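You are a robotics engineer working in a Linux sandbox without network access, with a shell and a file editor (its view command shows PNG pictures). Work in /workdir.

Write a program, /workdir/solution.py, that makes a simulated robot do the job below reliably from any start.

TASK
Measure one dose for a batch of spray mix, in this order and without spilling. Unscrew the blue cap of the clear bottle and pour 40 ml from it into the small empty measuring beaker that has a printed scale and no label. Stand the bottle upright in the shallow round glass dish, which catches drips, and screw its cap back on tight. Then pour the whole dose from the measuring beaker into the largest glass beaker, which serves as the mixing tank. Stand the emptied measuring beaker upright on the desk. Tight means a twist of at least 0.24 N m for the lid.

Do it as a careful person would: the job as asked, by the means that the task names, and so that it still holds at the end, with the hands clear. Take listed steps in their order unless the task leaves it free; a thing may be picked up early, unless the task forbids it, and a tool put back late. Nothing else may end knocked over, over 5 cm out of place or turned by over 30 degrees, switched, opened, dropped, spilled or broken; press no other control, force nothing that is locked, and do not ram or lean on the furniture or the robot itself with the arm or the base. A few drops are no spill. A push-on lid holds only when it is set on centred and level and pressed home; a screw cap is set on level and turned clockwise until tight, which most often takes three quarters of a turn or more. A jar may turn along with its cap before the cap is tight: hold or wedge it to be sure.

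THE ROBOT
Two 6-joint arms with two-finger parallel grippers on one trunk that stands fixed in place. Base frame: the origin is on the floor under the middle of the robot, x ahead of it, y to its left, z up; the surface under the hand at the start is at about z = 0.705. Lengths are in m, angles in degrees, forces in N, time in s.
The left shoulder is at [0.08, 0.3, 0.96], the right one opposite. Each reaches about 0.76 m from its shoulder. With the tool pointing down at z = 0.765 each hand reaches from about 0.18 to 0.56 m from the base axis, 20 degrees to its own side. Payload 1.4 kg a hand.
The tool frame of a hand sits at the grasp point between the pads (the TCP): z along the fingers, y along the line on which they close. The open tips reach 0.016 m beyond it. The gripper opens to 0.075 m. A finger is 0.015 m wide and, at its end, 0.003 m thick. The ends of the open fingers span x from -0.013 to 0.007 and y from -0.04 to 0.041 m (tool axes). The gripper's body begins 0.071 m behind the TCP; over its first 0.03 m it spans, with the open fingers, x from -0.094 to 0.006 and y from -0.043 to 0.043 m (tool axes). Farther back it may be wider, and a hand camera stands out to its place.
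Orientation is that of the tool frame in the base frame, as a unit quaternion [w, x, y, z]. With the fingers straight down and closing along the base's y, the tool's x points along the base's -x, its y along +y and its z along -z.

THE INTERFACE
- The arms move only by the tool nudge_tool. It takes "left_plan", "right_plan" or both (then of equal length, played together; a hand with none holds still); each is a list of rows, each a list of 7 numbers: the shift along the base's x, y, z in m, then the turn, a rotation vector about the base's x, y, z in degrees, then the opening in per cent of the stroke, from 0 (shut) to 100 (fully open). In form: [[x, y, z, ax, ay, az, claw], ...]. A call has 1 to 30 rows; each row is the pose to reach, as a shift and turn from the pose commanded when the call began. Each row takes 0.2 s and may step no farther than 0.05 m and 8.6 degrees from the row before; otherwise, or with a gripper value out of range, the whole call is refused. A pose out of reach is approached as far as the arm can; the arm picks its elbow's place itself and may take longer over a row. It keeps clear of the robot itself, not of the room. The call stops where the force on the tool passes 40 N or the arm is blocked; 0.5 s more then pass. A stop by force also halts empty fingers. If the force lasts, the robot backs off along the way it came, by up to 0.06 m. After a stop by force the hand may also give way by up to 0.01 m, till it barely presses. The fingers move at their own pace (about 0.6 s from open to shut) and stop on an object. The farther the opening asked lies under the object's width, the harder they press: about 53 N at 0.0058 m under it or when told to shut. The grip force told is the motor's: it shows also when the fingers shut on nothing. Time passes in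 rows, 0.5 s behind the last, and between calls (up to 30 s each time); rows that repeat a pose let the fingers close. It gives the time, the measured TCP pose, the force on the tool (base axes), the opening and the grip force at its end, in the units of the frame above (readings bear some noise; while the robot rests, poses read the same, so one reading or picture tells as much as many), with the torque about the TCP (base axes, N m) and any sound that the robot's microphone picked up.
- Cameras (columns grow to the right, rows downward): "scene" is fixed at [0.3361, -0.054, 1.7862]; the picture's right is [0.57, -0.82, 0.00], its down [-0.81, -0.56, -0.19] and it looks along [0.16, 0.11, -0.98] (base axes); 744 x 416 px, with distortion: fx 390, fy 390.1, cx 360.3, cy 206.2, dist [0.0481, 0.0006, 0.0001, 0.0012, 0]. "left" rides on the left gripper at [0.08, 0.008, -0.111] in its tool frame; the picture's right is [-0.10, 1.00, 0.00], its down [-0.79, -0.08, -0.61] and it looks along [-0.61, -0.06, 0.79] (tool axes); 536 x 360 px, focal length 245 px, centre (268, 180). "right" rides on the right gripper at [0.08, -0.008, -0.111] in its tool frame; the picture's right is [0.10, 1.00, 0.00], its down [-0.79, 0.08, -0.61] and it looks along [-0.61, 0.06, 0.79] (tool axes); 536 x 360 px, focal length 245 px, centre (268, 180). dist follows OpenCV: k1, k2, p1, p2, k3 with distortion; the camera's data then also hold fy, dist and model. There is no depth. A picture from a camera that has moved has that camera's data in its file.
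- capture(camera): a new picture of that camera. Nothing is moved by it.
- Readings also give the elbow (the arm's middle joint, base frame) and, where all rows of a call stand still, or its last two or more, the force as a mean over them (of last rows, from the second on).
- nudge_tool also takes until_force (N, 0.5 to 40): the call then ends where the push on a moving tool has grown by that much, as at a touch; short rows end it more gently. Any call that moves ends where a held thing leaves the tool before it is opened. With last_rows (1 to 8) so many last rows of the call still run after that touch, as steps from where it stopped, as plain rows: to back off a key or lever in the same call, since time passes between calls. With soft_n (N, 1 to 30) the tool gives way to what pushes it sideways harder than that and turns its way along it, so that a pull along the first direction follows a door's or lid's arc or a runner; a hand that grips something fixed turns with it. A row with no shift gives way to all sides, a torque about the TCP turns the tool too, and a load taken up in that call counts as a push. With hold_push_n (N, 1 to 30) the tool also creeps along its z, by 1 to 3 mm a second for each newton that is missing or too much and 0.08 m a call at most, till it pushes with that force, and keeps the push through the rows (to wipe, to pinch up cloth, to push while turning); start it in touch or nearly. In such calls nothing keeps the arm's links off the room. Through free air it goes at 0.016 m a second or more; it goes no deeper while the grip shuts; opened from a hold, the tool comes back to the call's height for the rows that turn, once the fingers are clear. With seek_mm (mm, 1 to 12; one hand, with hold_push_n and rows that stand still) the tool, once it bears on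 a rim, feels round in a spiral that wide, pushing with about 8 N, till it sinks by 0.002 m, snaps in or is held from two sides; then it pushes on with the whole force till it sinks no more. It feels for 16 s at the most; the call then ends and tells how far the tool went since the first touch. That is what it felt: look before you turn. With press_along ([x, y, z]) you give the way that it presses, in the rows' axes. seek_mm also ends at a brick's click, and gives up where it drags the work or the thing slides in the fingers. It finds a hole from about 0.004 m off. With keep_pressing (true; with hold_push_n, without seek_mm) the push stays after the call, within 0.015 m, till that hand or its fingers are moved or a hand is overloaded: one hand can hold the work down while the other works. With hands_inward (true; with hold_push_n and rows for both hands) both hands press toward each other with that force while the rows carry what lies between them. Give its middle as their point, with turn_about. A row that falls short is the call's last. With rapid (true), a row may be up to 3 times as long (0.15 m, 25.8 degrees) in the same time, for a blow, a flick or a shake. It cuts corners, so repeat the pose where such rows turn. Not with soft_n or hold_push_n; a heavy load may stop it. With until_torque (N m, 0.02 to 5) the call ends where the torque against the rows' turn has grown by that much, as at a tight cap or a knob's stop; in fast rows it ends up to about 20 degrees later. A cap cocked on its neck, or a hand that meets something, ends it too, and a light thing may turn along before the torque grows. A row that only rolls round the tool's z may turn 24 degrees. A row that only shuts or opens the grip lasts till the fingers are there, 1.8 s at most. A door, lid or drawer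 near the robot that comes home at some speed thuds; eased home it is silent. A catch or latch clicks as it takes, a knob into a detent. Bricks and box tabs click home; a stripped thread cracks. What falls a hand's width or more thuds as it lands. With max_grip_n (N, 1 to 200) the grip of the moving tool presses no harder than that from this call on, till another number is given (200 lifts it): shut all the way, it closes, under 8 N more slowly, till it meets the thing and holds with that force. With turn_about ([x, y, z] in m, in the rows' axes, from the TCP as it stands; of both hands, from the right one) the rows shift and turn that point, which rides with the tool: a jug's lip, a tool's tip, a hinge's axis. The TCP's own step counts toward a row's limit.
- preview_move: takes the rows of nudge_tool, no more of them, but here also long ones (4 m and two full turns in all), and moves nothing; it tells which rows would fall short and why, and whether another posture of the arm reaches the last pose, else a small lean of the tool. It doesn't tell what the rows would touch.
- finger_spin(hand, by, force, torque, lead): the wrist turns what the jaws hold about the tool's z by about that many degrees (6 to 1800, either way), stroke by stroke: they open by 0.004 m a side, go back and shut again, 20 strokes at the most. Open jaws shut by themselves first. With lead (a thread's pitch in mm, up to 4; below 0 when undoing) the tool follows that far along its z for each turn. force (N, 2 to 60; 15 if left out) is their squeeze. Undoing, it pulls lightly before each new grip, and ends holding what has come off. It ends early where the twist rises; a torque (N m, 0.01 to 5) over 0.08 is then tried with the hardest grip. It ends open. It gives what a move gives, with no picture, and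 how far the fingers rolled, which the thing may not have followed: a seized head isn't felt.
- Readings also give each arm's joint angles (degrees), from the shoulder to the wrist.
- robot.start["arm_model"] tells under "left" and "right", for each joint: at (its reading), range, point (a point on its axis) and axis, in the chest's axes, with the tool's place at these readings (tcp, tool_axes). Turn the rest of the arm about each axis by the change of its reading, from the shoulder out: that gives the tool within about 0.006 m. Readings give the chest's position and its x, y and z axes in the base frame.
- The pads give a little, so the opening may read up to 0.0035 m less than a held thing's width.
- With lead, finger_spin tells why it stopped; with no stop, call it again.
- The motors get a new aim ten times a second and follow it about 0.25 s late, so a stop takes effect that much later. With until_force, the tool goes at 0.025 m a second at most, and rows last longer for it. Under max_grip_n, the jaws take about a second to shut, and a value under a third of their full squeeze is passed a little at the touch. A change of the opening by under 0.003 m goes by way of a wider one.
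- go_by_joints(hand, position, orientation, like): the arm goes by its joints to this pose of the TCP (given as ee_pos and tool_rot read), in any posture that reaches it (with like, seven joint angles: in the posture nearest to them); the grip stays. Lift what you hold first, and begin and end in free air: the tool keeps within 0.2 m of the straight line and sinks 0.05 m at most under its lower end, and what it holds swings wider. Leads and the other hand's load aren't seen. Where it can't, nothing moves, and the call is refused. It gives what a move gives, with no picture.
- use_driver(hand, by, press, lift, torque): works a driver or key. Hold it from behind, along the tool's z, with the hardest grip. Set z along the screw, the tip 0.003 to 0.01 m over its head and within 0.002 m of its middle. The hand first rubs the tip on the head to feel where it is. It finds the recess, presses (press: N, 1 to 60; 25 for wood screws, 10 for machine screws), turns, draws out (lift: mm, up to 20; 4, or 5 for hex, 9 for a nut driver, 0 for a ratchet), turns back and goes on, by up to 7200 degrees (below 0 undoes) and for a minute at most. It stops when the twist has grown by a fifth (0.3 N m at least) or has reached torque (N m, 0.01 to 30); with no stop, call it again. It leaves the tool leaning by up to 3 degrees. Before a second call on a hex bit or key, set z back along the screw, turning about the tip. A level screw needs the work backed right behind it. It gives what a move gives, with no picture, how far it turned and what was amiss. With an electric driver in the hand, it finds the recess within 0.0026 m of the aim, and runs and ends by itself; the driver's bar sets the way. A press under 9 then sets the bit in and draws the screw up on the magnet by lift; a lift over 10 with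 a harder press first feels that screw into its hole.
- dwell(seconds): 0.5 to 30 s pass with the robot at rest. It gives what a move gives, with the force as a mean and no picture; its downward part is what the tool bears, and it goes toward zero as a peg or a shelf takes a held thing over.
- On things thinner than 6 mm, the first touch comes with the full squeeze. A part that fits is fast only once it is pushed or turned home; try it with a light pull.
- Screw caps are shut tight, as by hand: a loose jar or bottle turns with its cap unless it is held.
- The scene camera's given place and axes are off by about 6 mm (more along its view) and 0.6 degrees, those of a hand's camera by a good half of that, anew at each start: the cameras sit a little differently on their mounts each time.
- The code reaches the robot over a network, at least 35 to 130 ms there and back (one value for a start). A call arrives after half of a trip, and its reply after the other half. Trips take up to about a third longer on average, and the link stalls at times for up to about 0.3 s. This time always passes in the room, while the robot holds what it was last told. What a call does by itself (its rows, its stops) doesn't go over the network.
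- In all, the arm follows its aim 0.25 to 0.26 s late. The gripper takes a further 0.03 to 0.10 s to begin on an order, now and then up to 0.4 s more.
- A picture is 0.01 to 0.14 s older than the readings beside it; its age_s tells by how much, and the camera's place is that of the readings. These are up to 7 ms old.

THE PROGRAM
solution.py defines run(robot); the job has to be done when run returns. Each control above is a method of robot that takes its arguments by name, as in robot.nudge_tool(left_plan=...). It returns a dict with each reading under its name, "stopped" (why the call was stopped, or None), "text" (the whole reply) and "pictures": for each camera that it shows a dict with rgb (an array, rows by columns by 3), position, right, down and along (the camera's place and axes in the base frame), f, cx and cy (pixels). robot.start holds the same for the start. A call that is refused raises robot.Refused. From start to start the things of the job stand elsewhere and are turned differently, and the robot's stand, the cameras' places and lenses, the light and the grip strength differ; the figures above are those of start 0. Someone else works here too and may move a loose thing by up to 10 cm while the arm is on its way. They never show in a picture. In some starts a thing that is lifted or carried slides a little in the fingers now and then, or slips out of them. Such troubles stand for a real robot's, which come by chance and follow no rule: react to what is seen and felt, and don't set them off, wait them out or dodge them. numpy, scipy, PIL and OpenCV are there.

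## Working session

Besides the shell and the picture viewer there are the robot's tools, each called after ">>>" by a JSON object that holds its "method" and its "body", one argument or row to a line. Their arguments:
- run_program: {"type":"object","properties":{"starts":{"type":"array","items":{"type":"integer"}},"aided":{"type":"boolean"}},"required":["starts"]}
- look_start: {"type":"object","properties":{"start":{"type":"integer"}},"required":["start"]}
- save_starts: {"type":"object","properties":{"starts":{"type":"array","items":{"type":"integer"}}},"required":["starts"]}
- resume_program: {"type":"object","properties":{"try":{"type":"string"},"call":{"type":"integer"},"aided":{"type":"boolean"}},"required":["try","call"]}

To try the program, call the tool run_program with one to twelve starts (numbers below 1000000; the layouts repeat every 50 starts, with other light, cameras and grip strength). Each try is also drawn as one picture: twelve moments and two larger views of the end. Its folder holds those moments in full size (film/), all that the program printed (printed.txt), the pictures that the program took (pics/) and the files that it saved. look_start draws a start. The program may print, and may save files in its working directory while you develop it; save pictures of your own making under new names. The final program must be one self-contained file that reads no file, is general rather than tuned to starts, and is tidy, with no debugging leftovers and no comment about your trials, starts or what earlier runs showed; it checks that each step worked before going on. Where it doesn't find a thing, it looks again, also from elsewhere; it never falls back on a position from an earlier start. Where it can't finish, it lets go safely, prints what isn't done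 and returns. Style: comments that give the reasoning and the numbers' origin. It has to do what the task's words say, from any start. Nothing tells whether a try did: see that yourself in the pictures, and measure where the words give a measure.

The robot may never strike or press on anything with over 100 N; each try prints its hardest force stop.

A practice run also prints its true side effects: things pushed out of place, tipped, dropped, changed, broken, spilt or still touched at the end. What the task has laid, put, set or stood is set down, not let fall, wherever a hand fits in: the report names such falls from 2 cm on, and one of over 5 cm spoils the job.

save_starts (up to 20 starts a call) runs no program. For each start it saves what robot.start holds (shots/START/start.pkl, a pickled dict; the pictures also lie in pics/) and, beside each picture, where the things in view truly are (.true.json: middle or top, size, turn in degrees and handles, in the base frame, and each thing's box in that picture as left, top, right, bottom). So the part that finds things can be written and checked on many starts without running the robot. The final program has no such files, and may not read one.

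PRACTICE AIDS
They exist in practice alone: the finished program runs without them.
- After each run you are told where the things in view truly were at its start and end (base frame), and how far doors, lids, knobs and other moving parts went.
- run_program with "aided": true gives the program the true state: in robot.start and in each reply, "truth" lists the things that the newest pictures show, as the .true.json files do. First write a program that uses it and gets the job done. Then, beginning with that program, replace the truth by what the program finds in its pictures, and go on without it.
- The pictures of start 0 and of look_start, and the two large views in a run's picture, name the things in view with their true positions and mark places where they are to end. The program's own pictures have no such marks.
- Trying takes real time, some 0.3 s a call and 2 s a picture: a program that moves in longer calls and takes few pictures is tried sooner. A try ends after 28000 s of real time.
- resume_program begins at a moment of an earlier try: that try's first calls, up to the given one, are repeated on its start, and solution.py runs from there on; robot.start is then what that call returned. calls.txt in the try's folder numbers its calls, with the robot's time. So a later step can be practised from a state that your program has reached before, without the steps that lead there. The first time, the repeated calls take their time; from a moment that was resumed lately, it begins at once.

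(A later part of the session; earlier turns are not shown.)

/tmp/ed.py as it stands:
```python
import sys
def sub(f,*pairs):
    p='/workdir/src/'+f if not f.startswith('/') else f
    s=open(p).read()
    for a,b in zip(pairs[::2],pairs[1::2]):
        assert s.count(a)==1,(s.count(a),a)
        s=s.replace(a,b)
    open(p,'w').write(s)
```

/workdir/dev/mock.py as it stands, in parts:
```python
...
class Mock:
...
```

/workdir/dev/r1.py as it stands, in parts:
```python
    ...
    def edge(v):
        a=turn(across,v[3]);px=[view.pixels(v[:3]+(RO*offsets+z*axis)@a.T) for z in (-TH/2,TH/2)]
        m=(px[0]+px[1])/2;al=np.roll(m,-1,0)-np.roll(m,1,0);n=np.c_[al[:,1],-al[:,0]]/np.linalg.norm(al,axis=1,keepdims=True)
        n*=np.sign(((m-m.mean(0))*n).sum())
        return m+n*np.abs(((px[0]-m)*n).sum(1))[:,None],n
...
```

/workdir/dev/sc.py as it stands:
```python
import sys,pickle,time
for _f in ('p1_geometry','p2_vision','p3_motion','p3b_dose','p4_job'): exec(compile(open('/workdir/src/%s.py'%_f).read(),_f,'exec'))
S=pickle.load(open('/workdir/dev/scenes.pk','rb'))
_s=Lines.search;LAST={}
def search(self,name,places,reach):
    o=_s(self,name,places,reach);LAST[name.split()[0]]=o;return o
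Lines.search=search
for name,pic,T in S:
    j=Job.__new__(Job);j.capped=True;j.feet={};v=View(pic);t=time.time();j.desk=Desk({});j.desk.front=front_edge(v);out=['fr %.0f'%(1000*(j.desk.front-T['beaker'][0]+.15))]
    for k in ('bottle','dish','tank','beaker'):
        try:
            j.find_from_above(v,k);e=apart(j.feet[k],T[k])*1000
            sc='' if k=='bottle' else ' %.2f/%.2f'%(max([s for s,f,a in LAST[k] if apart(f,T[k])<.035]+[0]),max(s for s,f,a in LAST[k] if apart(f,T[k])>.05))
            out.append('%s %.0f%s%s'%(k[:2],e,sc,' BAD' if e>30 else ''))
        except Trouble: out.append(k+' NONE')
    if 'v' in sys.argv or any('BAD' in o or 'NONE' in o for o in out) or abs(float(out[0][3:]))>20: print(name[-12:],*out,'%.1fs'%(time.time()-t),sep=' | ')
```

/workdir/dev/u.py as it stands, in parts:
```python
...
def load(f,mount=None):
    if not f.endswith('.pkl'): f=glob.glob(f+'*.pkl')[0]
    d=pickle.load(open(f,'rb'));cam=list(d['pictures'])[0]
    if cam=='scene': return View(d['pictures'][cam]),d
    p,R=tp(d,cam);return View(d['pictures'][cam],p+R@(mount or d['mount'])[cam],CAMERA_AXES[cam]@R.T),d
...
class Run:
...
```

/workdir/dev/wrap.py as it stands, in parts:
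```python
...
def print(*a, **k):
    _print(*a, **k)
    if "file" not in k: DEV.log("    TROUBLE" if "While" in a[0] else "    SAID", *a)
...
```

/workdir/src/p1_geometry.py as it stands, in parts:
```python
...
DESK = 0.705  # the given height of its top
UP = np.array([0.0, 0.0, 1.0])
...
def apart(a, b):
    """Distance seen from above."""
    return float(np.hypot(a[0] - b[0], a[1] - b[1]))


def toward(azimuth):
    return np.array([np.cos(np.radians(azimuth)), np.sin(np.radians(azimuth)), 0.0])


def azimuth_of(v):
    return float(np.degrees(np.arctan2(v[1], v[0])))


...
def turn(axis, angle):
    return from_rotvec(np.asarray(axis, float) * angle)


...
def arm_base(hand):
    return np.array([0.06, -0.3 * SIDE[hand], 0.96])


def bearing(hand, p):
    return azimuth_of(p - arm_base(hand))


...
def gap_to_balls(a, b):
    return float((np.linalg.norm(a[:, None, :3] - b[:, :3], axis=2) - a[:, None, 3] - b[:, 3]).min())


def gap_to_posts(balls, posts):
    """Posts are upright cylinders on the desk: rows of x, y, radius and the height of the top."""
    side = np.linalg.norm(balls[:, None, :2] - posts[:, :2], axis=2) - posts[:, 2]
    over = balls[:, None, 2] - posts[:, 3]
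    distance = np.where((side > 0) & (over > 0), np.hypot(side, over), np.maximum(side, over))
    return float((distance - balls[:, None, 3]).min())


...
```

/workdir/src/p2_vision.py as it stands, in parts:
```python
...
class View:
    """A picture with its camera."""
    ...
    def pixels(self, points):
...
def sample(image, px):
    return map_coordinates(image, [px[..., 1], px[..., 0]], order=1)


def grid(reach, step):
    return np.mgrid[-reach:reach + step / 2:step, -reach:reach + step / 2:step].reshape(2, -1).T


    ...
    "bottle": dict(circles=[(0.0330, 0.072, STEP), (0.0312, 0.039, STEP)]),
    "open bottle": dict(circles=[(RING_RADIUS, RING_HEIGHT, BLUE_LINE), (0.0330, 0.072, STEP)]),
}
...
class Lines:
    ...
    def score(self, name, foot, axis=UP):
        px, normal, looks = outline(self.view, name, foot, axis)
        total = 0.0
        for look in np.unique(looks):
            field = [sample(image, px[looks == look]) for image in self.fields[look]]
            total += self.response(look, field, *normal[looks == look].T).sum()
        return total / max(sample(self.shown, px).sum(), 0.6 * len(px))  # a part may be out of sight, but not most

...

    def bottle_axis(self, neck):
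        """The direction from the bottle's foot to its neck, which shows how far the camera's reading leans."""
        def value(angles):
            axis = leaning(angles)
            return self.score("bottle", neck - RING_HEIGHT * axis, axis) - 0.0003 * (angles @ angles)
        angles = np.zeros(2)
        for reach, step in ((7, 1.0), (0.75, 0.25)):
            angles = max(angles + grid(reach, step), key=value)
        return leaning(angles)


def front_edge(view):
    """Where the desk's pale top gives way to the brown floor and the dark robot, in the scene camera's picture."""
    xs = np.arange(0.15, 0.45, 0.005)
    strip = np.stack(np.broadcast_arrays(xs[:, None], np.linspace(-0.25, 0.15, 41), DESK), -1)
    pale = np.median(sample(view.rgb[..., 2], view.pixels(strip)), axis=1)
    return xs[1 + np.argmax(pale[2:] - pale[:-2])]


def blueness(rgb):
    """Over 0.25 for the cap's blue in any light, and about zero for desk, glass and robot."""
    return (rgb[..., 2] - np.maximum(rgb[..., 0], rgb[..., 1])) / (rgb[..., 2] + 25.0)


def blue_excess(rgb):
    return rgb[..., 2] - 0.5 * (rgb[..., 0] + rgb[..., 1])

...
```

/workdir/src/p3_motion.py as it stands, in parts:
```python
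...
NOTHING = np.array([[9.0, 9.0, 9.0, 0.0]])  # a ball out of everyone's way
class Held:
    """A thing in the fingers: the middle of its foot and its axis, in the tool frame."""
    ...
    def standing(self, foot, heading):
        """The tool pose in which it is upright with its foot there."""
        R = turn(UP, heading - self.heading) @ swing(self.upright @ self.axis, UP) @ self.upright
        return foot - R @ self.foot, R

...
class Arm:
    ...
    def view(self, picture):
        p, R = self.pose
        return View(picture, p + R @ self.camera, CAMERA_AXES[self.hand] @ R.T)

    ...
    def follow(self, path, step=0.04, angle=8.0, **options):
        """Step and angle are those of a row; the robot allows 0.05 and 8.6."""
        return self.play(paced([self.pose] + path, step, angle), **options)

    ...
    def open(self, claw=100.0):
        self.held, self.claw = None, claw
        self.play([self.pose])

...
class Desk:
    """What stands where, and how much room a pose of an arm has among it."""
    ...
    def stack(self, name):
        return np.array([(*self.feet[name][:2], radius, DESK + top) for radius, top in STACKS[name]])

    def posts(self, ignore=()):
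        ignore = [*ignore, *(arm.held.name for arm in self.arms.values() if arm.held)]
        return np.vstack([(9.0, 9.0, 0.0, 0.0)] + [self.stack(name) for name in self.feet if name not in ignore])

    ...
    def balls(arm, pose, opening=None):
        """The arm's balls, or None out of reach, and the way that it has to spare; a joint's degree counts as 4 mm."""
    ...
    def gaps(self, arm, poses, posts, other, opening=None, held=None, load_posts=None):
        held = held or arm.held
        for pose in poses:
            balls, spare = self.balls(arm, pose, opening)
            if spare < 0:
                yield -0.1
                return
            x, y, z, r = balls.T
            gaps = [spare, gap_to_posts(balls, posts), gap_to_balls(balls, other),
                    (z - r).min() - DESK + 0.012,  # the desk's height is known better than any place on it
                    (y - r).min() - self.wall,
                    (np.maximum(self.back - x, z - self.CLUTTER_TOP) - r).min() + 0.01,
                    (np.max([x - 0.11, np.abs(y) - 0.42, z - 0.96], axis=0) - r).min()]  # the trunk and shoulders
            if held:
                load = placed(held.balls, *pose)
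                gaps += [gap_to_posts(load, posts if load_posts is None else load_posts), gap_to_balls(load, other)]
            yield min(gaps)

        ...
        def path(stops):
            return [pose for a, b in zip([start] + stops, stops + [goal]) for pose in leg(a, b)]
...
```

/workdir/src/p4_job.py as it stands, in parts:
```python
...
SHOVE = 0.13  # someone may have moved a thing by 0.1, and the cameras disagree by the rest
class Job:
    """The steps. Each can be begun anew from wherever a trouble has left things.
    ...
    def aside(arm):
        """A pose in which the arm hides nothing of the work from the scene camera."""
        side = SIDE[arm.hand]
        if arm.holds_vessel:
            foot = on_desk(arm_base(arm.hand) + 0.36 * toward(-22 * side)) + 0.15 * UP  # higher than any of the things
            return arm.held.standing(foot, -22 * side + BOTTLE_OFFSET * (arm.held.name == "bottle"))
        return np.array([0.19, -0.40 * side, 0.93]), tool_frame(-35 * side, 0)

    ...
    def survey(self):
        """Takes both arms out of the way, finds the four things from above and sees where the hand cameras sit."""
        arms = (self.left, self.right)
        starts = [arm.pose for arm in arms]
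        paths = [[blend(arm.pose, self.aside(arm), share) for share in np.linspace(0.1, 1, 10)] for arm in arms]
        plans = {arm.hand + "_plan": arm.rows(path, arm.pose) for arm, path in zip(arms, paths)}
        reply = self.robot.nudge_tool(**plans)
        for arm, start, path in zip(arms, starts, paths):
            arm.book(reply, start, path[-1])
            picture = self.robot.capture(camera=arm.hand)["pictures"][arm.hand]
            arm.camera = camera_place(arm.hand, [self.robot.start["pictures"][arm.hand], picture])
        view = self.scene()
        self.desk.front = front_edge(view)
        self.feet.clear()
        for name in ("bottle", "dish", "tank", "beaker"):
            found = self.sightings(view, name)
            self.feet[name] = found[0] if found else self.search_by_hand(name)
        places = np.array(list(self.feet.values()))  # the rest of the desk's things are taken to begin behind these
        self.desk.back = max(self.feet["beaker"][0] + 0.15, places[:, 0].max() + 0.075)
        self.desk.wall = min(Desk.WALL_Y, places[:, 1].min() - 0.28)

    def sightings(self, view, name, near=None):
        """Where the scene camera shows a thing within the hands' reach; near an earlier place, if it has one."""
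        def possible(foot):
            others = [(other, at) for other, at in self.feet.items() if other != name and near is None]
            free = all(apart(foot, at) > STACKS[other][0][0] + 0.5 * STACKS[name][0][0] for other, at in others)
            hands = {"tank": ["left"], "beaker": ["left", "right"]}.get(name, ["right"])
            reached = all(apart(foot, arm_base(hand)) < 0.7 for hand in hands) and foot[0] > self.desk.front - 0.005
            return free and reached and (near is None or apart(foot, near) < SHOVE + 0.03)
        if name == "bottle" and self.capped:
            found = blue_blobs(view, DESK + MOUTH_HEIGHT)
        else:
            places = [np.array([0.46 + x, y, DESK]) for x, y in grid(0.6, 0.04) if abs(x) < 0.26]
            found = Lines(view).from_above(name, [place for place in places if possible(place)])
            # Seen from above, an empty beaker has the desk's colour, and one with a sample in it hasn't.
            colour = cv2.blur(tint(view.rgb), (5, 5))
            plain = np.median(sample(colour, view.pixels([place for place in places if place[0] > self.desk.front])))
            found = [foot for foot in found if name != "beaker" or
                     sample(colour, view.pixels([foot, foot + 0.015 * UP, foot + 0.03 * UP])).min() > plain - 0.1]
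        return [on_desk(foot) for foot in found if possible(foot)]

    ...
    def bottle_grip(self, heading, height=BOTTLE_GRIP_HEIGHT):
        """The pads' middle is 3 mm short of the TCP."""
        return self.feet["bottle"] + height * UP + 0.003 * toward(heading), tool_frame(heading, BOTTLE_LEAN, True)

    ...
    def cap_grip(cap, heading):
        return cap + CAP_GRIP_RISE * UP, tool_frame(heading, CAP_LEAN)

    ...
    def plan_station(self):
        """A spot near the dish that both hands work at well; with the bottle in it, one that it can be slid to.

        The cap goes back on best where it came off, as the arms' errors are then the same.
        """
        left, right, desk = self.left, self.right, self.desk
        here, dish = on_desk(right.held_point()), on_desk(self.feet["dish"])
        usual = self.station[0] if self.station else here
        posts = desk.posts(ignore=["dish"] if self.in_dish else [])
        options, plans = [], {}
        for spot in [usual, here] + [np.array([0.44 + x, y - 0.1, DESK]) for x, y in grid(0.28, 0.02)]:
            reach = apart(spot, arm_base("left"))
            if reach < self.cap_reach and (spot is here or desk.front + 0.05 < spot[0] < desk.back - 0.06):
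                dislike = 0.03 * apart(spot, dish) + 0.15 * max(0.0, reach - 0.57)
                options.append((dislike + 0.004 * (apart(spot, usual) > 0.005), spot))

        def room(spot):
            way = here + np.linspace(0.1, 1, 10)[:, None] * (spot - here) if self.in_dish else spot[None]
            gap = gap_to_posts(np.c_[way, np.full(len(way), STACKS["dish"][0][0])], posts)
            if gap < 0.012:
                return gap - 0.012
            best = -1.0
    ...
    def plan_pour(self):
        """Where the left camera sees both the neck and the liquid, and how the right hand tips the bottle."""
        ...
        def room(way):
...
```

View /workdir/pics/z.png

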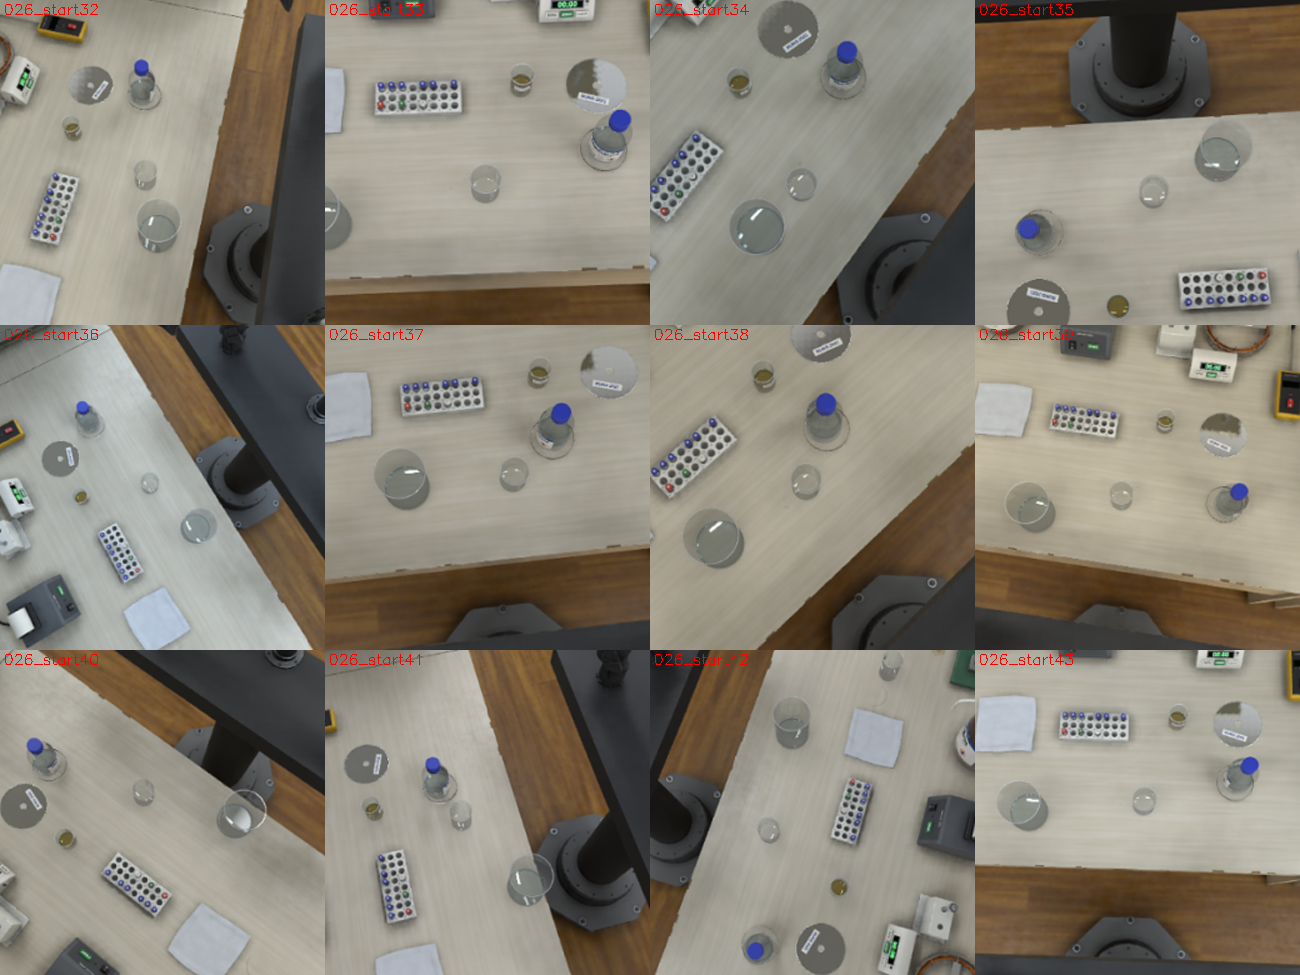

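```bash
cd /workdir
sed -n 1,108p src/p2_vision.py; sed -n 308,470p src/p2_vision.py
```

```text
# ------------------------------------------------------------------------------------------------ vision

class View:
    """A picture with its camera."""

    def __init__(self, picture, position=None, axes=None):
        self.rgb = np.asarray(picture["rgb"]).astype(np.float32)
        self.position = np.array(picture["position"], float) if position is None else position
        self.axes = square_up([picture["right"], picture["down"], picture["along"]]) if axes is None else axes
        self.f = float(picture["f"])
        self.K = np.array([[self.f, 0, picture["cx"]], [0, picture.get("fy", self.f), picture["cy"]], [0, 0, 1.0]])
        self.dist = np.array(picture.get("dist", np.zeros(5)), float)

    def pixels(self, points):
        c = (np.asarray(points, float) - self.position) @ self.axes.T
        x, y = (c[..., k] / np.maximum(c[..., 2], 1e-3) for k in (0, 1))
        k1, k2, p1, p2, k3 = self.dist
        r2 = np.minimum(x * x + y * y, 4.0)
        grow = 1 + r2 * (k1 + r2 * (k2 + r2 * k3))
        x, y = x * grow + 2 * p1 * x * y + p2 * (r2 + 2 * x * x), y * grow + p1 * (r2 + 2 * y * y) + 2 * p2 * x * y
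        return np.stack([x * self.K[0, 0] + self.K[0, 2], y * self.K[1, 1] + self.K[1, 2]], -1) - 0.5

    def ray(self, pixel):
        x, y = cv2.undistortPoints(np.array([[pixel]], float) + 0.5, self.K, self.dist)[0, 0]
        return unit(np.array([x, y, 1.0]) @ self.axes)

    def at_height(self, pixel, z):
        ray = self.ray(pixel)
        return self.position + ray * (z - self.position[2]) / min(ray[2], -1e-3)

    def scale(self, point):
        """Pixels per metre at this point."""
        return self.f / max((point - self.position) @ self.axes[2], 0.03)

    def behind(self, centre, axis, radius, half_height):
        """A mask of what a cylinder covers in the picture, with two pixels to spare."""
        corners = self.pixels(np.vstack([circle(centre + z * axis, axis, radius) for z in (-half_height, half_height)]))
        hull = cv2.convexHull(np.round(corners).astype(np.int32))
        mask = cv2.fillConvexPoly(np.zeros(self.rgb.shape[:2], np.uint8), hull, 1)
        return cv2.dilate(mask, np.ones((5, 5))) > 0

    def circle(self, centre, axis, radius, count=48):
        """The pixels of a circle and their outward normals."""
        px = self.pixels(circle(centre, axis, radius, count))
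        return px, outward(px)


def outward(loop):
    """The outward normals of a closed loop of pixels."""
    along = np.roll(loop, -1, 0) - np.roll(loop, 1, 0)
    normal = np.c_[along[:, 1], -along[:, 0]] / (np.linalg.norm(along, axis=1, keepdims=True) + 1e-9)
    return normal * np.sign(((loop - loop.mean(0)) * normal).sum())


def square_up(axes):
    u, _, vt = np.linalg.svd(np.array(axes, float))
    return u @ vt


def sample(image, px):
    return map_coordinates(image, [px[..., 1], px[..., 0]], order=1)


def grid(reach, step):
    return np.mgrid[-reach:reach + step / 2:step, -reach:reach + step / 2:step].reshape(2, -1).T


def leaning(angles):
    """The upright direction, turned about x and y."""
    return from_rotvec([angles[0], angles[1], 0]) @ UP


# The hand cameras as given: place and axes in the tool frame, and the lens.
CAMERA_PLACE = {hand: np.array([0.08, -0.008 * side, -0.111]) for hand, side in SIDE.items()}
CAMERA_AXES = {hand: square_up([(0.098 * side, 0.995, 0), (-0.787, 0.078 * side, -0.612),
                                (-0.609, 0.060 * side, 0.791)]) for hand, side in SIDE.items()}
HAND_FOCAL, HAND_CENTRE = 244.7, np.array([268.0, 180.0])
# The two open finger tips in the right hand's picture: where they lie, and their outlines from there (pixels).
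TIP_PIXELS = np.array([(200.0, 147.0), (334.0, 157.0)])
TIP_OUTLINES = np.array([
    [(-27.3, 26), (-15.7, 14), (-6.3, 3), (-3.8, 0), (-1.8, -3.3), (2.2, -3.3), (3.9, 0), (4.7, 12), (3.4, 26)],
    [(-7.7, 26), (-7.4, 14), (-4.7, 3), (-3.8, 0), (-2.0, -3.3), (1.9, -3.3), (3.9, 0), (9.6, 8), (22.8, 26)]])
TIP_MIDDLE, TIP_SPAN = np.array([0.0052, 0.0, 0.0118]), 0.078


def camera_place(hand, pictures):
    """Where the camera really sits on the tool, from where it sees its own open finger tips.

    Pictures with different backgrounds are summed, as only the dark fingers stay put in them.
    """
    slopes = []
    for picture in pictures:
        grey = np.log(np.asarray(picture["rgb"], np.float32).max(2) + 12)
        slopes.append(np.gradient(cv2.GaussianBlur(grey[:, ::-1] if hand == "left" else grey, (0, 0), 0.8)))
    tips = []
    for corners, tip in zip(TIP_OUTLINES, TIP_PIXELS):
        sides = [(a, b - a, np.ceil(np.linalg.norm(b - a))) for a, b in zip(corners[:-1], corners[1:])]
        points = np.array([a + d * t / n for a, d, n in sides for t in np.arange(0.5, n)])
        normals = np.array([unit(np.array([d[1], -d[0]])) for _, d, n in sides for _ in range(int(n))])
        for reach, step in ((24, 1.0), (1, 0.1)):
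            tries = tip + grid(reach, step)
            at = tries[:, None] + points
            rise = np.array([sample(gx, at) * normals[:, 0] + sample(gy, at) * normals[:, 1] for gy, gx in slopes])
            tip = tries[np.tanh(rise / 0.25).sum((0, 2)).argmax()]
        tips.append(tip + 0.5 - HAND_CENTRE)
    tips = np.array(tips[::-1]) * [-1, 1] if hand == "left" else np.array(tips)
    rays = np.c_[tips / HAND_FOCAL, [1, 1]] @ CAMERA_AXES[hand]
def blueness(rgb):
    """Over 0.25 for the cap's blue in any light, and about zero for desk, glass and robot."""
    return (rgb[..., 2] - np.maximum(rgb[..., 0], rgb[..., 1])) / (rgb[..., 2] + 25.0)


def blue_excess(rgb):
    return rgb[..., 2] - 0.5 * (rgb[..., 0] + rgb[..., 1])


def falling_edge(steps, share):
    """Where along the steps each row of shares first falls from 1 to 0."""
    return steps[0] + (steps[1] - steps[0]) * (np.minimum.accumulate(share, 1).sum(1) - 0.5)


def outside_hull(corners, points):
    """How far each point lies outside the convex hull of the corners."""
    hull = corners[cv2.convexHull(corners.astype(np.float32), returnPoints=False)[:, 0]]
    edge = np.roll(hull, -1, 0) - hull
    normal = np.c_[edge[:, 1], -edge[:, 0]] / (np.linalg.norm(edge, axis=1, keepdims=True) + 1e-9)
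    normal *= -np.sign(((hull.mean(0) - hull) * normal).sum())
    return (points @ normal.T - (hull * normal).sum(1)).max(1)


def blue_blobs(view, z):
    """The places of round blue patches that have the cap's size if they lie at this height, the likeliest first."""
    mask = cv2.morphologyEx((blueness(view.rgb) > 0.25).astype(np.uint8), cv2.MORPH_OPEN, np.ones((5, 5)))
    _, _, stats, middles = cv2.connectedComponentsWithStats(mask)
    blobs = []
    for (_, _, width, height, area), middle in zip(stats[1:], middles[1:]):
        place = view.at_height(middle, z)
        size = np.sqrt(area / np.pi) / view.scale(place) / CAP_RADIUS
        if 0.65 < size < 1.6 and area > 0.45 * max(width, height) ** 2:
            blobs.append((abs(np.log(size)), place))
    return [place for _, place in sorted(blobs, key=lambda blob: blob[0])]


def cap_edge(view, blob, margin):
    """Points on the convex outline of a blue patch and of blue within margin pixels of it, to a part of a pixel."""
    close = cv2.distanceTransform((~blob).astype(np.uint8), cv2.DIST_L2, 3) < margin
    mask = ((blueness(view.rgb) > 0.25) & close).astype(np.uint8)
    contours = cv2.findContours(mask, cv2.RETR_EXTERNAL, cv2.CHAIN_APPROX_NONE)[0]
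    edge = np.vstack([contour[:, 0] for contour in contours if len(contour) > 15]).astype(float)
    edge = edge[outside_hull(edge, edge) > -1.2]
    normal = np.array([outside_hull(edge, edge + d) - outside_hull(edge, edge - d) for d in 3 * np.eye(2)]).T
    normal /= np.linalg.norm(normal, axis=1, keepdims=True) + 1e-9
    steps = np.arange(-2.0, 3.6, 0.25)
    profile = sample(blue_excess(view.rgb), edge[:, None] + steps[:, None] * normal[:, None])
    inner, outer = profile[:, :5].max(1), profile[:, -3:].mean(1)
    share = np.clip((profile - outer[:, None]) / np.maximum(inner - outer, 1)[:, None], 0, 1)
    offset = steps[0] + 0.25 * (np.maximum.accumulate(share[:, ::-1], 1).sum(1) - 0.5)
    inside = np.all((edge > 4) & (edge < np.array(mask.shape[::-1]) - 5), axis=1)
    return (edge + offset[:, None] * normal)[inside & (inner - outer > 15)]


def fit_cap(view, near, radius):
    """The middle of the cap on its bottle if it shows within the radius, from its outline; its size gives its range."""
    mask = cv2.morphologyEx((blueness(view.rgb) > 0.25).astype(np.uint8), cv2.MORPH_OPEN, np.ones((5, 5)))
    _, labels, stats, middles = cv2.connectedComponentsWithStats(mask)
    fits = []
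    for label in np.flatnonzero(stats[1:, 4] > 150) + 1:
        size = np.sqrt(stats[label, 4] / np.pi)
        ray = view.ray(middles[label])
        middle = view.position + ray * view.f * CAP_RADIUS / size / (ray @ view.axes[2])
        if apart(middle, near) > radius + 0.05 or abs(middle[2] - near[2]) > 0.06:
            continue
        edge = cap_edge(view, labels == label, 0.45 * size)
        if len(edge) < 30:
            continue

        def miss(centre):
            corners = np.vstack([circle(centre + z * UP, UP, r) for r, z in CAP_WITH_RING])
            return outside_hull(view.pixels(corners), edge)
        for slack in (3.0, 0.7):
            middle = least_squares(miss, middle, loss="cauchy", f_scale=slack, x_scale=0.001).x
        error = np.median(np.abs(miss(middle)))
        if error < 0.03 * size and apart(middle, near) < radius and abs(middle[2] - near[2]) < 0.03:
            fits.append((error / size, middle))
    return min(fits, key=lambda fit: fit[0])[1] if fits else None


def cap_from_side(view, near, radius, axis=UP):
    """The middle of the cap if it shows within the radius, by its sides and lower edge: its top mirrors the room."""
    disc = cv2.getStructuringElement(cv2.MORPH_ELLIPSE, (int(0.5 * CAP_RADIUS * view.scale(near)) | 1,) * 2)
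    mask = cv2.morphologyEx((blueness(view.rgb) > 0.25).astype(np.uint8), cv2.MORPH_OPEN, disc)  # drops thin rings
    _, _, stats, middles = cv2.connectedComponentsWithStats(mask)
    excess, fits = blue_excess(view.rgb), []
    # Where the top mirrors something pale, the blue patch's middle lies 4 mm under the cap's.
    for (width, pixel), rise in itertools.product(zip(stats[1:, 2], middles[1:]), (0.0, 0.004)):
        ray = view.ray(pixel)
        start = view.position + ray * view.f * 2 * CAP_RADIUS / width / (ray @ view.axes[2]) + rise * axis
        if np.linalg.norm(start - near) > radius + 0.03:
            continue
        front, edge = unit(flat(-ray)), np.arccos(CAP_RADIUS / apart(start, view.position))
        angles = edge * np.r_[-np.ones(12), np.linspace(-0.8, 0.8, 16), np.ones(12)]
        heights = np.r_[np.linspace(0.004, -0.006, 12), np.full(16, -0.008), np.linspace(-0.006, 0.004, 12)]
        spokes = np.outer(np.cos(angles), front) + np.outer(np.sin(angles), np.cross(UP, front))
        body, outs = CAP_RADIUS * spokes + np.outer(heights, UP), np.where(heights[:, None] < -0.007, -UP, spokes)

        def shown(v, swell=0.0):
            return view.pixels(v[:3] + (body + swell * outs) @ (turn(front, v[3]) @ swing(UP, axis)).T)
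        pose = np.r_[start, 0.0]
        for reach in (8, 6, 4, 3.5, 3.5):
            px, steps = shown(pose), np.linspace(-reach, reach, 29)
            normal = np.array([unit(v) for v in shown(pose, 0.001) - px])
            profile = sample(excess, px[:, None] + steps[:, None] * normal[:, None])
            inner, outer = np.median(profile[:, :7], axis=1), profile[:, 7:].min(1)
            share = np.clip(2 * (profile - outer[:, None]) / np.maximum(inner - outer, 1)[:, None] - 0.5, 0, 1)
            share[:, :4] = 1
            offset, seen = falling_edge(steps, share), (inner - outer > 15) & (outer < 0.6 * inner)

            def miss(v):
                return np.r_[(((shown(v) - px) * normal).sum(1) - offset) * seen, (v[:3] - start) / 0.02, v[3] / 12]
            fit = least_squares(miss, pose, loss="cauchy", f_scale=0.2 * reach, x_scale=[0.001, 0.001, 0.001, 1])
            pose = fit.x
        share = np.mean(seen & (np.abs(fit.fun[:-4]) < 1.0))
        if share > 0.6 and np.linalg.norm(pose[:3] - near) < radius:
            fits.append((share, pose[:3]))
    return max(fits, key=lambda fit: fit[0])[1] if fits else None


def fit_ring(view, near, radius, axis=UP, cap=None):
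    """Middle and axis of the neck's ring within the radius, or None twice.

    Under a cap, given as its middle and axis, only the ring's near side counts.
    """
    excess = blue_excess(view.rgb)
    blue = np.clip(excess, 0, None) * (blueness(view.rgb) > 0.08)
    scale = view.scale(near)
    width = max(3.5, 0.0032 * scale)
    spokes = circle(np.zeros(3), axis, 1.0)
    shown = spokes @ unit(flat(view.position - near)) > (-2 if cap is None else -0.3)
    if cap is not None:
        blue[view.behind(*cap, CAP_RADIUS, 0.008)] = 0
    # A thin line, unlike the cap or the label, is bluer than what lies on both sides of it.
    px, normal = (part[shown] for part in view.circle(near, axis, RING_RADIUS))
    smooth = cv2.GaussianBlur(blue, (0, 0), 0.25 * width)
    shifts = grid(int(radius * scale), max(1, int(0.35 * width)))
    line = [sample(smooth, shifts[:, None] + px + k * width * normal) for k in (-1, 0, 1)]
    shift = shifts[np.tanh((line[1] - np.maximum(line[0], line[2])).clip(0) / 15).sum(1).argmax()]
    pose = np.r_[view.position + view.ray(view.pixels(near) + shift) * np.linalg.norm(near - view.position), 0.0, 0.0]
    across = unit(np.cross(axis, near - view.position))

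    def tilt(v):
        """It is left free, so that only the ring's width tells its range."""
        return from_rotvec(v[3] * across + v[4] * np.cross(across, axis))

    def outer_edge(v):
        low, high = (view.pixels(v[:3] + (RING_OUTSIDE * spokes + z * axis) @ tilt(v).T) for z in (-0.0008, 0.0008))
        out = outward(low + high)
        return (low + high) / 2 + out * np.abs(((high - low) / 2 * out).sum(1))[:, None], out
    steps = np.linspace(-1.1 * width, 0.9 * width, 25)
    for _ in range(6):
        px, normal = outer_edge(pose)
        profile, masked = (sample(image, px[:, None] + steps[:, None] * normal[:, None]) for image in (excess, blue))
        top = masked.argmax(1)
        outer = profile[:, -3:].mean(1)
        contrast = profile[np.arange(len(px)), top] - outer
        seen = shown & (masked.max(1) > 14) & (masked[:, -1] < 0.5 * masked.max(1)) & (contrast > 14)
        if seen.sum() < 12:
            return None, None
        share = np.clip((profile - outer[:, None]) / np.maximum(contrast, 1)[:, None], 0, 1)
        share[np.arange(len(steps)) < top[:, None]] = 1
        target = px + normal * falling_edge(steps, share)[:, None]
```

```bash
cd /workdir; grep -n "front\|\.back\|\.wall\|WALL_Y" src/p3*.py src/p4*.py | cut -c1-170; cat dev/mkscenes.py
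```

```text
src/p3_motion.py:230:    WALL_Y = -0.62
src/p3_motion.py:235:        self.front, self.back, self.wall = 0.25, 0.55, self.WALL_Y  # the work's bounds; the first look sets them
src/p3_motion.py:275:                    (y - r).min() - self.wall,
src/p3_motion.py:276:                    (np.maximum(self.back - x, z - self.CLUTTER_TOP) - r).min() + 0.01,
src/p4_job.py:70:        self.desk.front = front_edge(view)
src/p4_job.py:76:        self.desk.back = max(self.feet["beaker"][0] + 0.15, places[:, 0].max() + 0.075)
src/p4_job.py:77:        self.desk.wall = min(Desk.WALL_Y, places[:, 1].min() - 0.28)
src/p4_job.py:85:            reached = all(apart(foot, arm_base(hand)) < 0.7 for hand in hands) and foot[0] > self.desk.front - 0.005
src/p4_job.py:94:            plain = np.median(sample(colour, view.pixels([place for place in places if place[0] > self.desk.front])))
src/p4_job.py:128:            self.feet[name] = spot = np.array([desk.front + x, y, DESK])
src/p4_job.py:329:            if reach < self.cap_reach and (spot is here or desk.front + 0.05 < spot[0] < desk.back - 0.06):
src/p4_job.py:881:            spots = [np.array([x, y, DESK]) for x in np.arange(desk.front + 0.06, desk.back - 0.06, 0.03)
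from u import *
import os,json
S=[s for s in pickle.load(open('scenes.pk','rb')) if s[0][0]=='s' and len(s[0])<4 or s[0][:3] in('009','010')]
seen={int(s[0].split('start')[1]) for s in S if s[0][0]=='0'}
for n in sorted(os.listdir('../shots'),key=int):
    if int(n)<50: continue
    d=pickle.load(open('../shots/%s/start.pkl'%n,'rb')); th=json.load(open('../shots/%s/pics/000_scene.true.json'%n))['things']
    T={k:np.array(t['centre']) for k in N for t in th if t['name']==N[k]}
    S.append(('s'+n,d['pictures']['scene'],T))
for name in sorted(os.listdir('../runs')):
    if name[:3]<'011' or not os.path.exists('../runs/%s/rec.pkl'%name): continue
    n=int(name.split('start')[1])
    if n in seen: continue
    r=Run(name); ks=r.pics('survey','scene')
    if not ks or r.true(ks[0],'bottle') is None: continue
    seen.add(n)
    S.append((name,r.calls[ks[0]][2]['pictures']['scene'],{k:r.true(ks[0],k) for k in N}))
pickle.dump(S,open('scenes.pk','wb')); print(len(S),[ (s[0],[k for k in N if s[2].get(k) is None]) for s in S if any(s[2].get(k) is None for k in N)])
ims=[]
for name,pic,T in S:
    if T.get('dish') is None: continue
    ims.append(tag(crop(View(pic),T['dish'],26,2)[::-1,::-1],name.replace('_start','/')))
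sheet(ims,13)
```

```bash
cd /workdir; python - <<'E'
import sys; sys.path.insert(0,'/tmp')
from ed import sub
sub('p3_motion.py',
"""        self.front, self.back, self.wall = 0.25, 0.55, self.WALL_Y  # the work's bounds; the first look sets them

""",
"""        # The desk's own axes, inward and to the left, and the work's bounds along them; the first look sets these.
        self.axes, self.front, self.back, self.wall = np.eye(3)[:2], 0.25, 0.55, self.WALL_Y

    def depth(self, p):
        \"\"\"How far behind the front edge a place lies.\"\"\"
        return p @ self.axes[0] - self.front

    def free_spots(self, step):
        \"\"\"Places before the robot that are well in from the edge and short of the other lab things.\"\"\"
        spots = [np.array([0.44 + x, y, DESK]) for x, y in grid(20 * 0.02, step)]
        return [spot for spot in spots if 0.05 < self.depth(spot) < self.back - self.front - 0.06]

""",
"""            x, y, z, r = balls.T
""",
"""            (x, y, z, r), (inward, leftward) = balls.T, self.axes @ balls[:, :3].T
""",
"(y - r).min() - self.wall,","(leftward - r).min() - self.wall,",
"(np.maximum(self.back - x, z","(np.maximum(self.back - inward, z")
sub('p4_job.py',
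"""        for spot in [usual, here] + [np.array([0.44 + x, y - 0.1, DESK]) for x, y in grid(0.28, 0.02)]:
            reach = apart(spot, arm_base("left"))
            if reach < self.cap_reach and (spot is here or desk.front + 0.05 < spot[0] < desk.back - 0.06):
""",
"""        for spot in [usual, here] + desk.free_spots(0.02):
            reach = apart(spot, arm_base("left"))
            if reach < self.cap_reach and (spot is here or desk.depth(spot) > 0.05):
""")
E
cd dev; cat > i1.py <<'E'
import sys,functools
a=sys.argv[1:];sys.argv=['x']
from synth import *
import mock
P=lambda *a: np.array([*a,DESK])
T44=dict(bottle=P(.671,-.349),beaker=P(.615,-.12),dish=P(.753,-.179),tank=P(.406,-.01))
def job():
    m=Mock(T44);mock.M=m;j=Job(m);j.feet.update({k:v.copy() for k,v in T44.items()})
    for arm in (j.left,j.right): arm.follow([j.aside(arm)])
    d=j.desk;d.axes=turn(UP,45).T[:2];d.front,d.back,d.wall=.2,.5,-1.0
    return j
def vh(j,spot):
    j.feet['bottle']=spot;return Held('bottle',j.bottle_grip(bearing('right',spot)+68),spot)
if __name__=='__main__':
  j=job();j.right.held=vh(j,P(.45,-.2));xs=np.arange(.40,.66,.02)
  print('     ',*['%4.0f'%(1000*x) for x in xs],'  pour | station')
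  for y in np.arange(.16,-.27,-.03):
    row=[];row2=[]
    for x in xs:
        s=P(x,y)
        if not .04<j.desk.depth(s)<.26 or apart(s,T44['tank'])<.09: row.append('   .');row2.append('   .');continue
        j.feet['beaker']=s;LOG.clear();o=j.plan_pour();row.append('   -' if o is None else '%4.0f'%(1000*LOG[-1][1]))
        j.feet['beaker']=P(9,9);j.station=None;j.desk.free_spots=lambda st:[s];LOG.clear()
        try: j.plan_station();row2.append('%4.0f'%(1000*LOG[-1][1]))
        except Trouble: row2.append('   -')
    print('%5.0f'%(1000*y),*row,' |',*row2,flush=True)
E
python i1.py
```

```text
       400  420  440  460  480  500  520  540  560  580  600  620  640   pour | station
  160    -    -    -    -    -    .    .    .    .    .    .    .    .  |    -    -    -    -    -    .    .    .    .    .    .    .    .
  130    -    -    -    -    -    -    -    .    .    .    .    .    .  |    -    -    -    -    -    -    -    .    .    .    .    .    .
  100    -    -    -    -    -    -    -    -    .    .    .    .    .  |    -    -    -    -    -    -    -    -    .    .    .    .    .
   70    .    .    .    -    -    -    -    -    -    -    .    .    .  |    .    .    .    -    -    -    -    -    -    -    .    .    .
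   40    .    .    .    .    .    4    4    -    -    -    -    .    .  |    .    .    .    .    .    -    9    -    -    -    -    .    .
   10    .    .    .    .    .   10    9    4    -    -    -    -    -  |    .    .    .    .    .    -    9    8    -    -    -    -    -
  -20    .    .    .    .    .    -    6    9    -    -    -    -    -  |    .    .    .    .    .    -    9    8    -    -    -    -    -
  -50    .    .    .    .    .    -    -   11    8    -    -    -    -  |    .    .    .    .    .    -    -    -    -    -    -    -    -
  -80    .    .    .    .   21   20   21   12   12    6    -    -    -  |    .    .    .    .    -    -    -    -    -    -    -    -    -
 -110    .    .    .   11   22   21   26   26   17   10    -    -    -  |    .    .    .    -    -    -    -    -    -    -    -    -    -
 -140    .    .    .    .   25   20   25   23   10   13    -    -    -  |    .    .    .    .    -    -    -    -    -    -    -    -    -
 -170    .    .    .    .    .    .    8   14    5    5    -    -    -  |    .    .    .    .    .    .    -    -    -    -    -    -    -
 -200    .    .    .    .    .    .    .   17   11    4    -    -    -  |    .    .    .    .    .    .    .    -    -    -    -    -    -
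 -230    .    .    .    .    .    .    .    .    .    -    -    -    -  |    .    .    .    .    .    .    .    .    .    -    -    -    -
 -260    .    .    .    .    .    .    .    .    .    .    -    -    -  |    .    .    .    .    .    .    .    .    .    .    -    -    -
```

```bash
cd /workdir/dev; cat > i2.py <<'E'
from i1 import *
j=job();left,right,desk=j.left,j.right,j.desk;right.held=vh(j,P(.45,-.2));j.feet['beaker']=P(9,9)
def why(arm,pose,posts,other,op=None):
    balls,spare=desk.balls(arm,pose,op)
    if balls is None: return (-.1,'reach')
    G=[gap_to_posts(b[None],posts) for b in balls];k=int(np.argmin(G));part='fing' if k<12 else 'body' if k<31 else 'cam' if k<34 else 'link'
    return min((spare,'spare'),(G[k],part),(gap_to_balls(balls,other),'arm'),(desk.room(arm,[pose],posts,other,op)+1e-6,'misc'))
if __name__=='__main__':
 for spot in (P(.47,-.12),P(.5,-.14),P(.5,-.11),P(.52,-.08),P(.52,-.05),P(.52,-.02),P(.52,.02)):
  pose=right.held.standing(spot,bearing('right',spot)+68);rb=desk.balls(right,pose)[0];posts=desk.posts()
  print('%.2f %.2f L%.2f R%.0f'%(*spot[:2],apart(spot,arm_base('left')),1000*why(right,pose,posts,NOTHING)[0]),end=': ')
  for h in range(-80,31,15):
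    g,w=why(left,j.cap_grip(spot+.128*UP,bearing('left',spot)+h),posts,rb,.055);print('%d:%.0f%s'%(h,1000*g,w),end=' ')
  print()
E
python i2.py
```

```text
0.47 -0.12 L0.59 R44: -80:-100reach -65:-100reach -50:18spare -35:11cam -20:9cam -5:9arm 10:-2arm 25:-12arm 
0.50 -0.14 L0.62 R44: -80:-100reach -65:-100reach -50:-100reach -35:14spare -20:9cam -5:6arm 10:-5arm 25:-16arm 
0.50 -0.11 L0.60 R44: -80:-100reach -65:-100reach -50:10spare -35:25spare -20:9cam -5:7arm 10:-4arm 25:-15arm 
0.52 -0.08 L0.60 R39: -80:-100reach -65:-100reach -50:13spare -35:26arm -20:16arm -5:6arm 10:-5arm 25:-16arm 
0.52 -0.05 L0.58 R27: -80:-100reach -65:-100misc -50:23spare -35:26arm -20:17arm -5:7arm 10:-4arm 25:-15arm 
0.52 -0.02 L0.56 R19: -80:-100reach -65:13spare -50:30fing -35:26arm -20:17arm -5:7arm 10:-4arm 25:-15arm 
0.52 0.02 L0.54 R15: -80:-100reach -65:24spare -50:33fing -35:26arm -20:17arm -5:7arm 10:-4arm 25:-15arm 
```

```bash
cd /workdir; python - <<'E'
import sys; sys.path.insert(0,'/tmp')
from ed import sub
sub('p2_vision.py',
'''    """Where the desk's pale top gives way to the brown floor and the dark robot, in the scene camera's picture."""
    xs = np.arange(0.15, 0.45, 0.005)
    strip = np.stack(np.broadcast_arrays(xs[:, None], np.linspace(-0.25, 0.15, 41), DESK), -1)
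    pale = np.median(sample(view.rgb[..., 2], view.pixels(strip)), axis=1)
    return xs[1 + np.argmax(pale[2:] - pale[:-2])]
''',
'''    """Where the desk's pale top gives way to the brown floor and the dark robot, in the scene camera's picture.

    The robot may stand askew to the desk, so this gives the desk's axes too: inward and to the left.
    """
    middle, depths, edges = np.array([0.3, -0.05, DESK]), np.arange(-0.15, 0.15, 0.005), []
    for azimuth in range(-60, 61, 15):
        axes = np.array([toward(azimuth), toward(azimuth + 90)])
        strip = middle + np.stack(np.broadcast_arrays(depths[:, None], np.linspace(-0.2, 0.2, 41)), -1) @ axes
        pale = sample(view.rgb[..., 2], view.pixels(strip))
        mean, median = pale.mean(1), np.median(pale, axis=1)
        front = middle @ axes[0] + depths[1 + np.argmax(median[2:] - median[:-2])]
        edges.append(((mean[4:] - mean[:-4]).max(), axes, front))
    return max(edges, key=lambda edge: edge[0])[1:]
''',
'''    "open bottle": dict(''',
'''    "bottle from the side": dict(circles=[], wall=(0.0330, 0.008, 0.068), foot=0.031),
    "open bottle": dict(''',
'''    def bottle_axis(self, neck):''','''    def bottle_axis(self, name, neck):''',
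'''self.score("bottle", neck''','''self.score(name, neck''')
sub('p3_motion.py',
'''        spots = [np.array([0.44 + x, y, DESK]) for x, y in grid(20 * 0.02, step)]
''','''        spots = [np.array([0.44 + x, y, DESK]) for x, y in grid(0.4, step)]
''')
sub('p4_job.py',
'''        self.desk.front = front_edge(view)
''','''        desk.axes, desk.front = front_edge(view)
''',
'''        arms = (self.left, self.right)
        starts =''','''        arms, desk = (self.left, self.right), self.desk
        starts =''',
'''        places = np.array(list(self.feet.values()))  # the rest of the desk's things are taken to begin behind these
        self.desk.back = max(self.feet["beaker"][0] + 0.15, places[:, 0].max() + 0.075)
        self.desk.wall = min(Desk.WALL_Y, places[:, 1].min() - 0.28)
''','''        inward, leftward = desk.axes @ np.transpose(list(self.feet.values()))
        desk.back = max(self.feet["beaker"] @ desk.axes[0] + 0.15, inward.max() + 0.075)  # other things lie behind these
        desk.wall = min(Desk.WALL_Y, leftward.min() - 0.28)
''',
'''            reached = all(apart(foot, arm_base(hand)) < 0.7 for hand in hands) and foot[0] > self.desk.front - 0.005
            return free and reached and (near is None or apart(foot, near) < SHOVE + 0.03)
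''','''            reached = all(apart(foot, arm_base(hand)) < 0.75 for hand in hands) and self.desk.depth(foot) > -0.005
            # The job's things are laid out before the rest, within 0.3 of the desk's edge.
            return free and reached and (self.desk.depth(foot) < 0.33 if near is None else apart(foot, near) < 0.16)
''',
'''            places = [np.array([0.46 + x, y, DESK]) for x, y in grid(0.6, 0.04) if abs(x) < 0.26]
''','''            places = [np.array([0.5 + x, y, DESK]) for x, y in grid(0.6, 0.04) if abs(x) < 0.3]
''',
'''view.pixels([place for place in places if place[0] > self.desk.front])))''',
'''view.pixels([at for at in places if 0 < self.desk.depth(at) < 0.4])))''',
'''            self.feet[name] = spot = np.array([desk.front + x, y, DESK])
''','''            ahead = np.array([0.45, 0.0, DESK])
            self.feet[name] = spot = ahead + np.array([x - desk.depth(ahead), y]) @ desk.axes
''',
'''            spots = [np.array([x, y, DESK]) for x in np.arange(desk.front + 0.06, desk.back - 0.06, 0.03)
                     for y in np.arange(-0.4, 0.4, 0.03)]
            options = [(0.05 * apart(spot, here), (spot, bearing(arm.hand, spot) + offset)) for spot in spots]
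''','''            options = [(0.05 * apart(at, here), (at, bearing(arm.hand, at) + offset)) for at in desk.free_spots()]
''',
'desk.free_spots(0.02)','desk.free_spots()')
sub('p3_motion.py','def free_spots(self, step):','def free_spots(self):','grid(0.4, step)','grid(0.4, 0.02)')
E
cd dev; cat > i3.py <<'E'
from u import *
S=pickle.load(open('scenes.pk','rb'))
P=lambda *a: np.array([*a,DESK])
r=Run('025_start44');S=[s for s in S if '44' not in s[0][-2:]]
S.append(('025_start44',r.calls[4][2]['pictures']['scene'],dict(bottle=P(.671,-.349),beaker=P(.615,-.12),dish=P(.753,-.179),tank=P(.406,-.01))))
pickle.dump(S,open('scenes.pk','wb'))
out=[]
for n,pic,T in S:
    ax,f=front_edge(View(pic));out.append((n,round(azimuth_of(ax[0])),round(1000*(f-T['beaker']@ax[0]+.15))))
print([o for o in out if o[1] or abs(o[2])>20],len(out))
E
python i3.py; sed -i "s/j.desk.front=front_edge(v);out=\['fr %.0f'%(1000\*(j.desk.front-T\['beaker'\]\[0\]+.15))\]/j.desk.axes,j.desk.front=front_edge(v);out=['fr %.0f'%(1000*(.15-j.desk.depth(T['beaker'])))]/" sc.py; python sc.py v > /tmp/sc_v2.txt 2>&1; grep "NONE\|BAD\|start44" /tmp/sc_v2.txt | cut -c1-150; tail -2 /tmp/sc_v2.txt
```

```text
[('s3', 0, 25), ('009_start65', 0, -25), ('011_start3', 0, 25), ('025_start44', 45, 2)] 85
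s1 | fr -10 | bo 14 | dish NONE | ta 9 0.46/0.20 | be 14 0.40/0.23 | 0.5s
s6 | fr -10 | bo 14 | dish NONE | ta 15 0.37/0.24 | be 14 0.38/0.50 | 0.5s
s7 | fr -5 | bo 7 | di 6 0.38/0.12 | tank NONE | be 5 0.47/0.26 | 0.5s
s9 | fr 5 | bottle NONE | di 9 0.35/0.16 | ta 6 0.49/0.20 | be 9 0.49/0.40 | 0.4s
s13 | fr 10 | bo 27 | di 20 0.33/0.20 | tank NONE | be 19 0.42/0.23 | 0.5s
s17 | fr 10 | bo 16 | di 13 0.39/0.18 | tank NONE | be 11 0.46/0.25 | 0.4s
s151 | fr 15 | bo 16 | dish NONE | ta 17 0.45/0.18 | be 16 0.40/0.23 | 0.5s
s155 | fr 0 | bo 5 | di 3 0.39/0.21 | tank NONE | be 3 0.45/0.27 | 0.4s
s156 | fr 10 | bo 8 | dish NONE | ta 6 0.49/0.21 | be 8 0.35/0.32 | 0.4s
s157 | fr 0 | bo 3 | di 3 0.35/0.11 | tank NONE | be 1 0.48/0.28 | 0.5s
s159 | fr -15 | bo 31 BAD | di 30 0.37/0.22 BAD | ta 24 0.53/0.20 | be 26 0.47/0.29 | 0.4s
s160 | fr 0 | bo 3 | di 5 0.18/0.16 | ta 3 0.46/0.25 | be 321 0.28/0.31 BAD | 0.4s
s162 | fr 0 | bottle NONE | di 13 0.30/0.13 | tank NONE | be 14 0.37/0.29 | 0.4s
s167 | fr -10 | bo 14 | di 15 0.35/0.14 | tank NONE | be 15 0.46/0.30 | 0.5s
s169 | fr 15 | bo 16 | di 21 0.42/0.15 | ta 14 0.39/0.24 | be 293 0.31/0.31 BAD | 0.5s
025_start44 | fr 2 | bo 3 | di 7 0.41/0.14 | ta 9 0.47/0.19 | be 7 0.46/0.24 | 0.4s
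018_start119 | fr -20 | bo 18 | di 20 0.37/0.15 | ta 24 0.47/0.22 | be 20 0.44/0.31 | 0.5s
025_start44 | fr 2 | bo 3 | di 7 0.41/0.14 | ta 9 0.47/0.19 | be 7 0.46/0.24 | 0.4s
```

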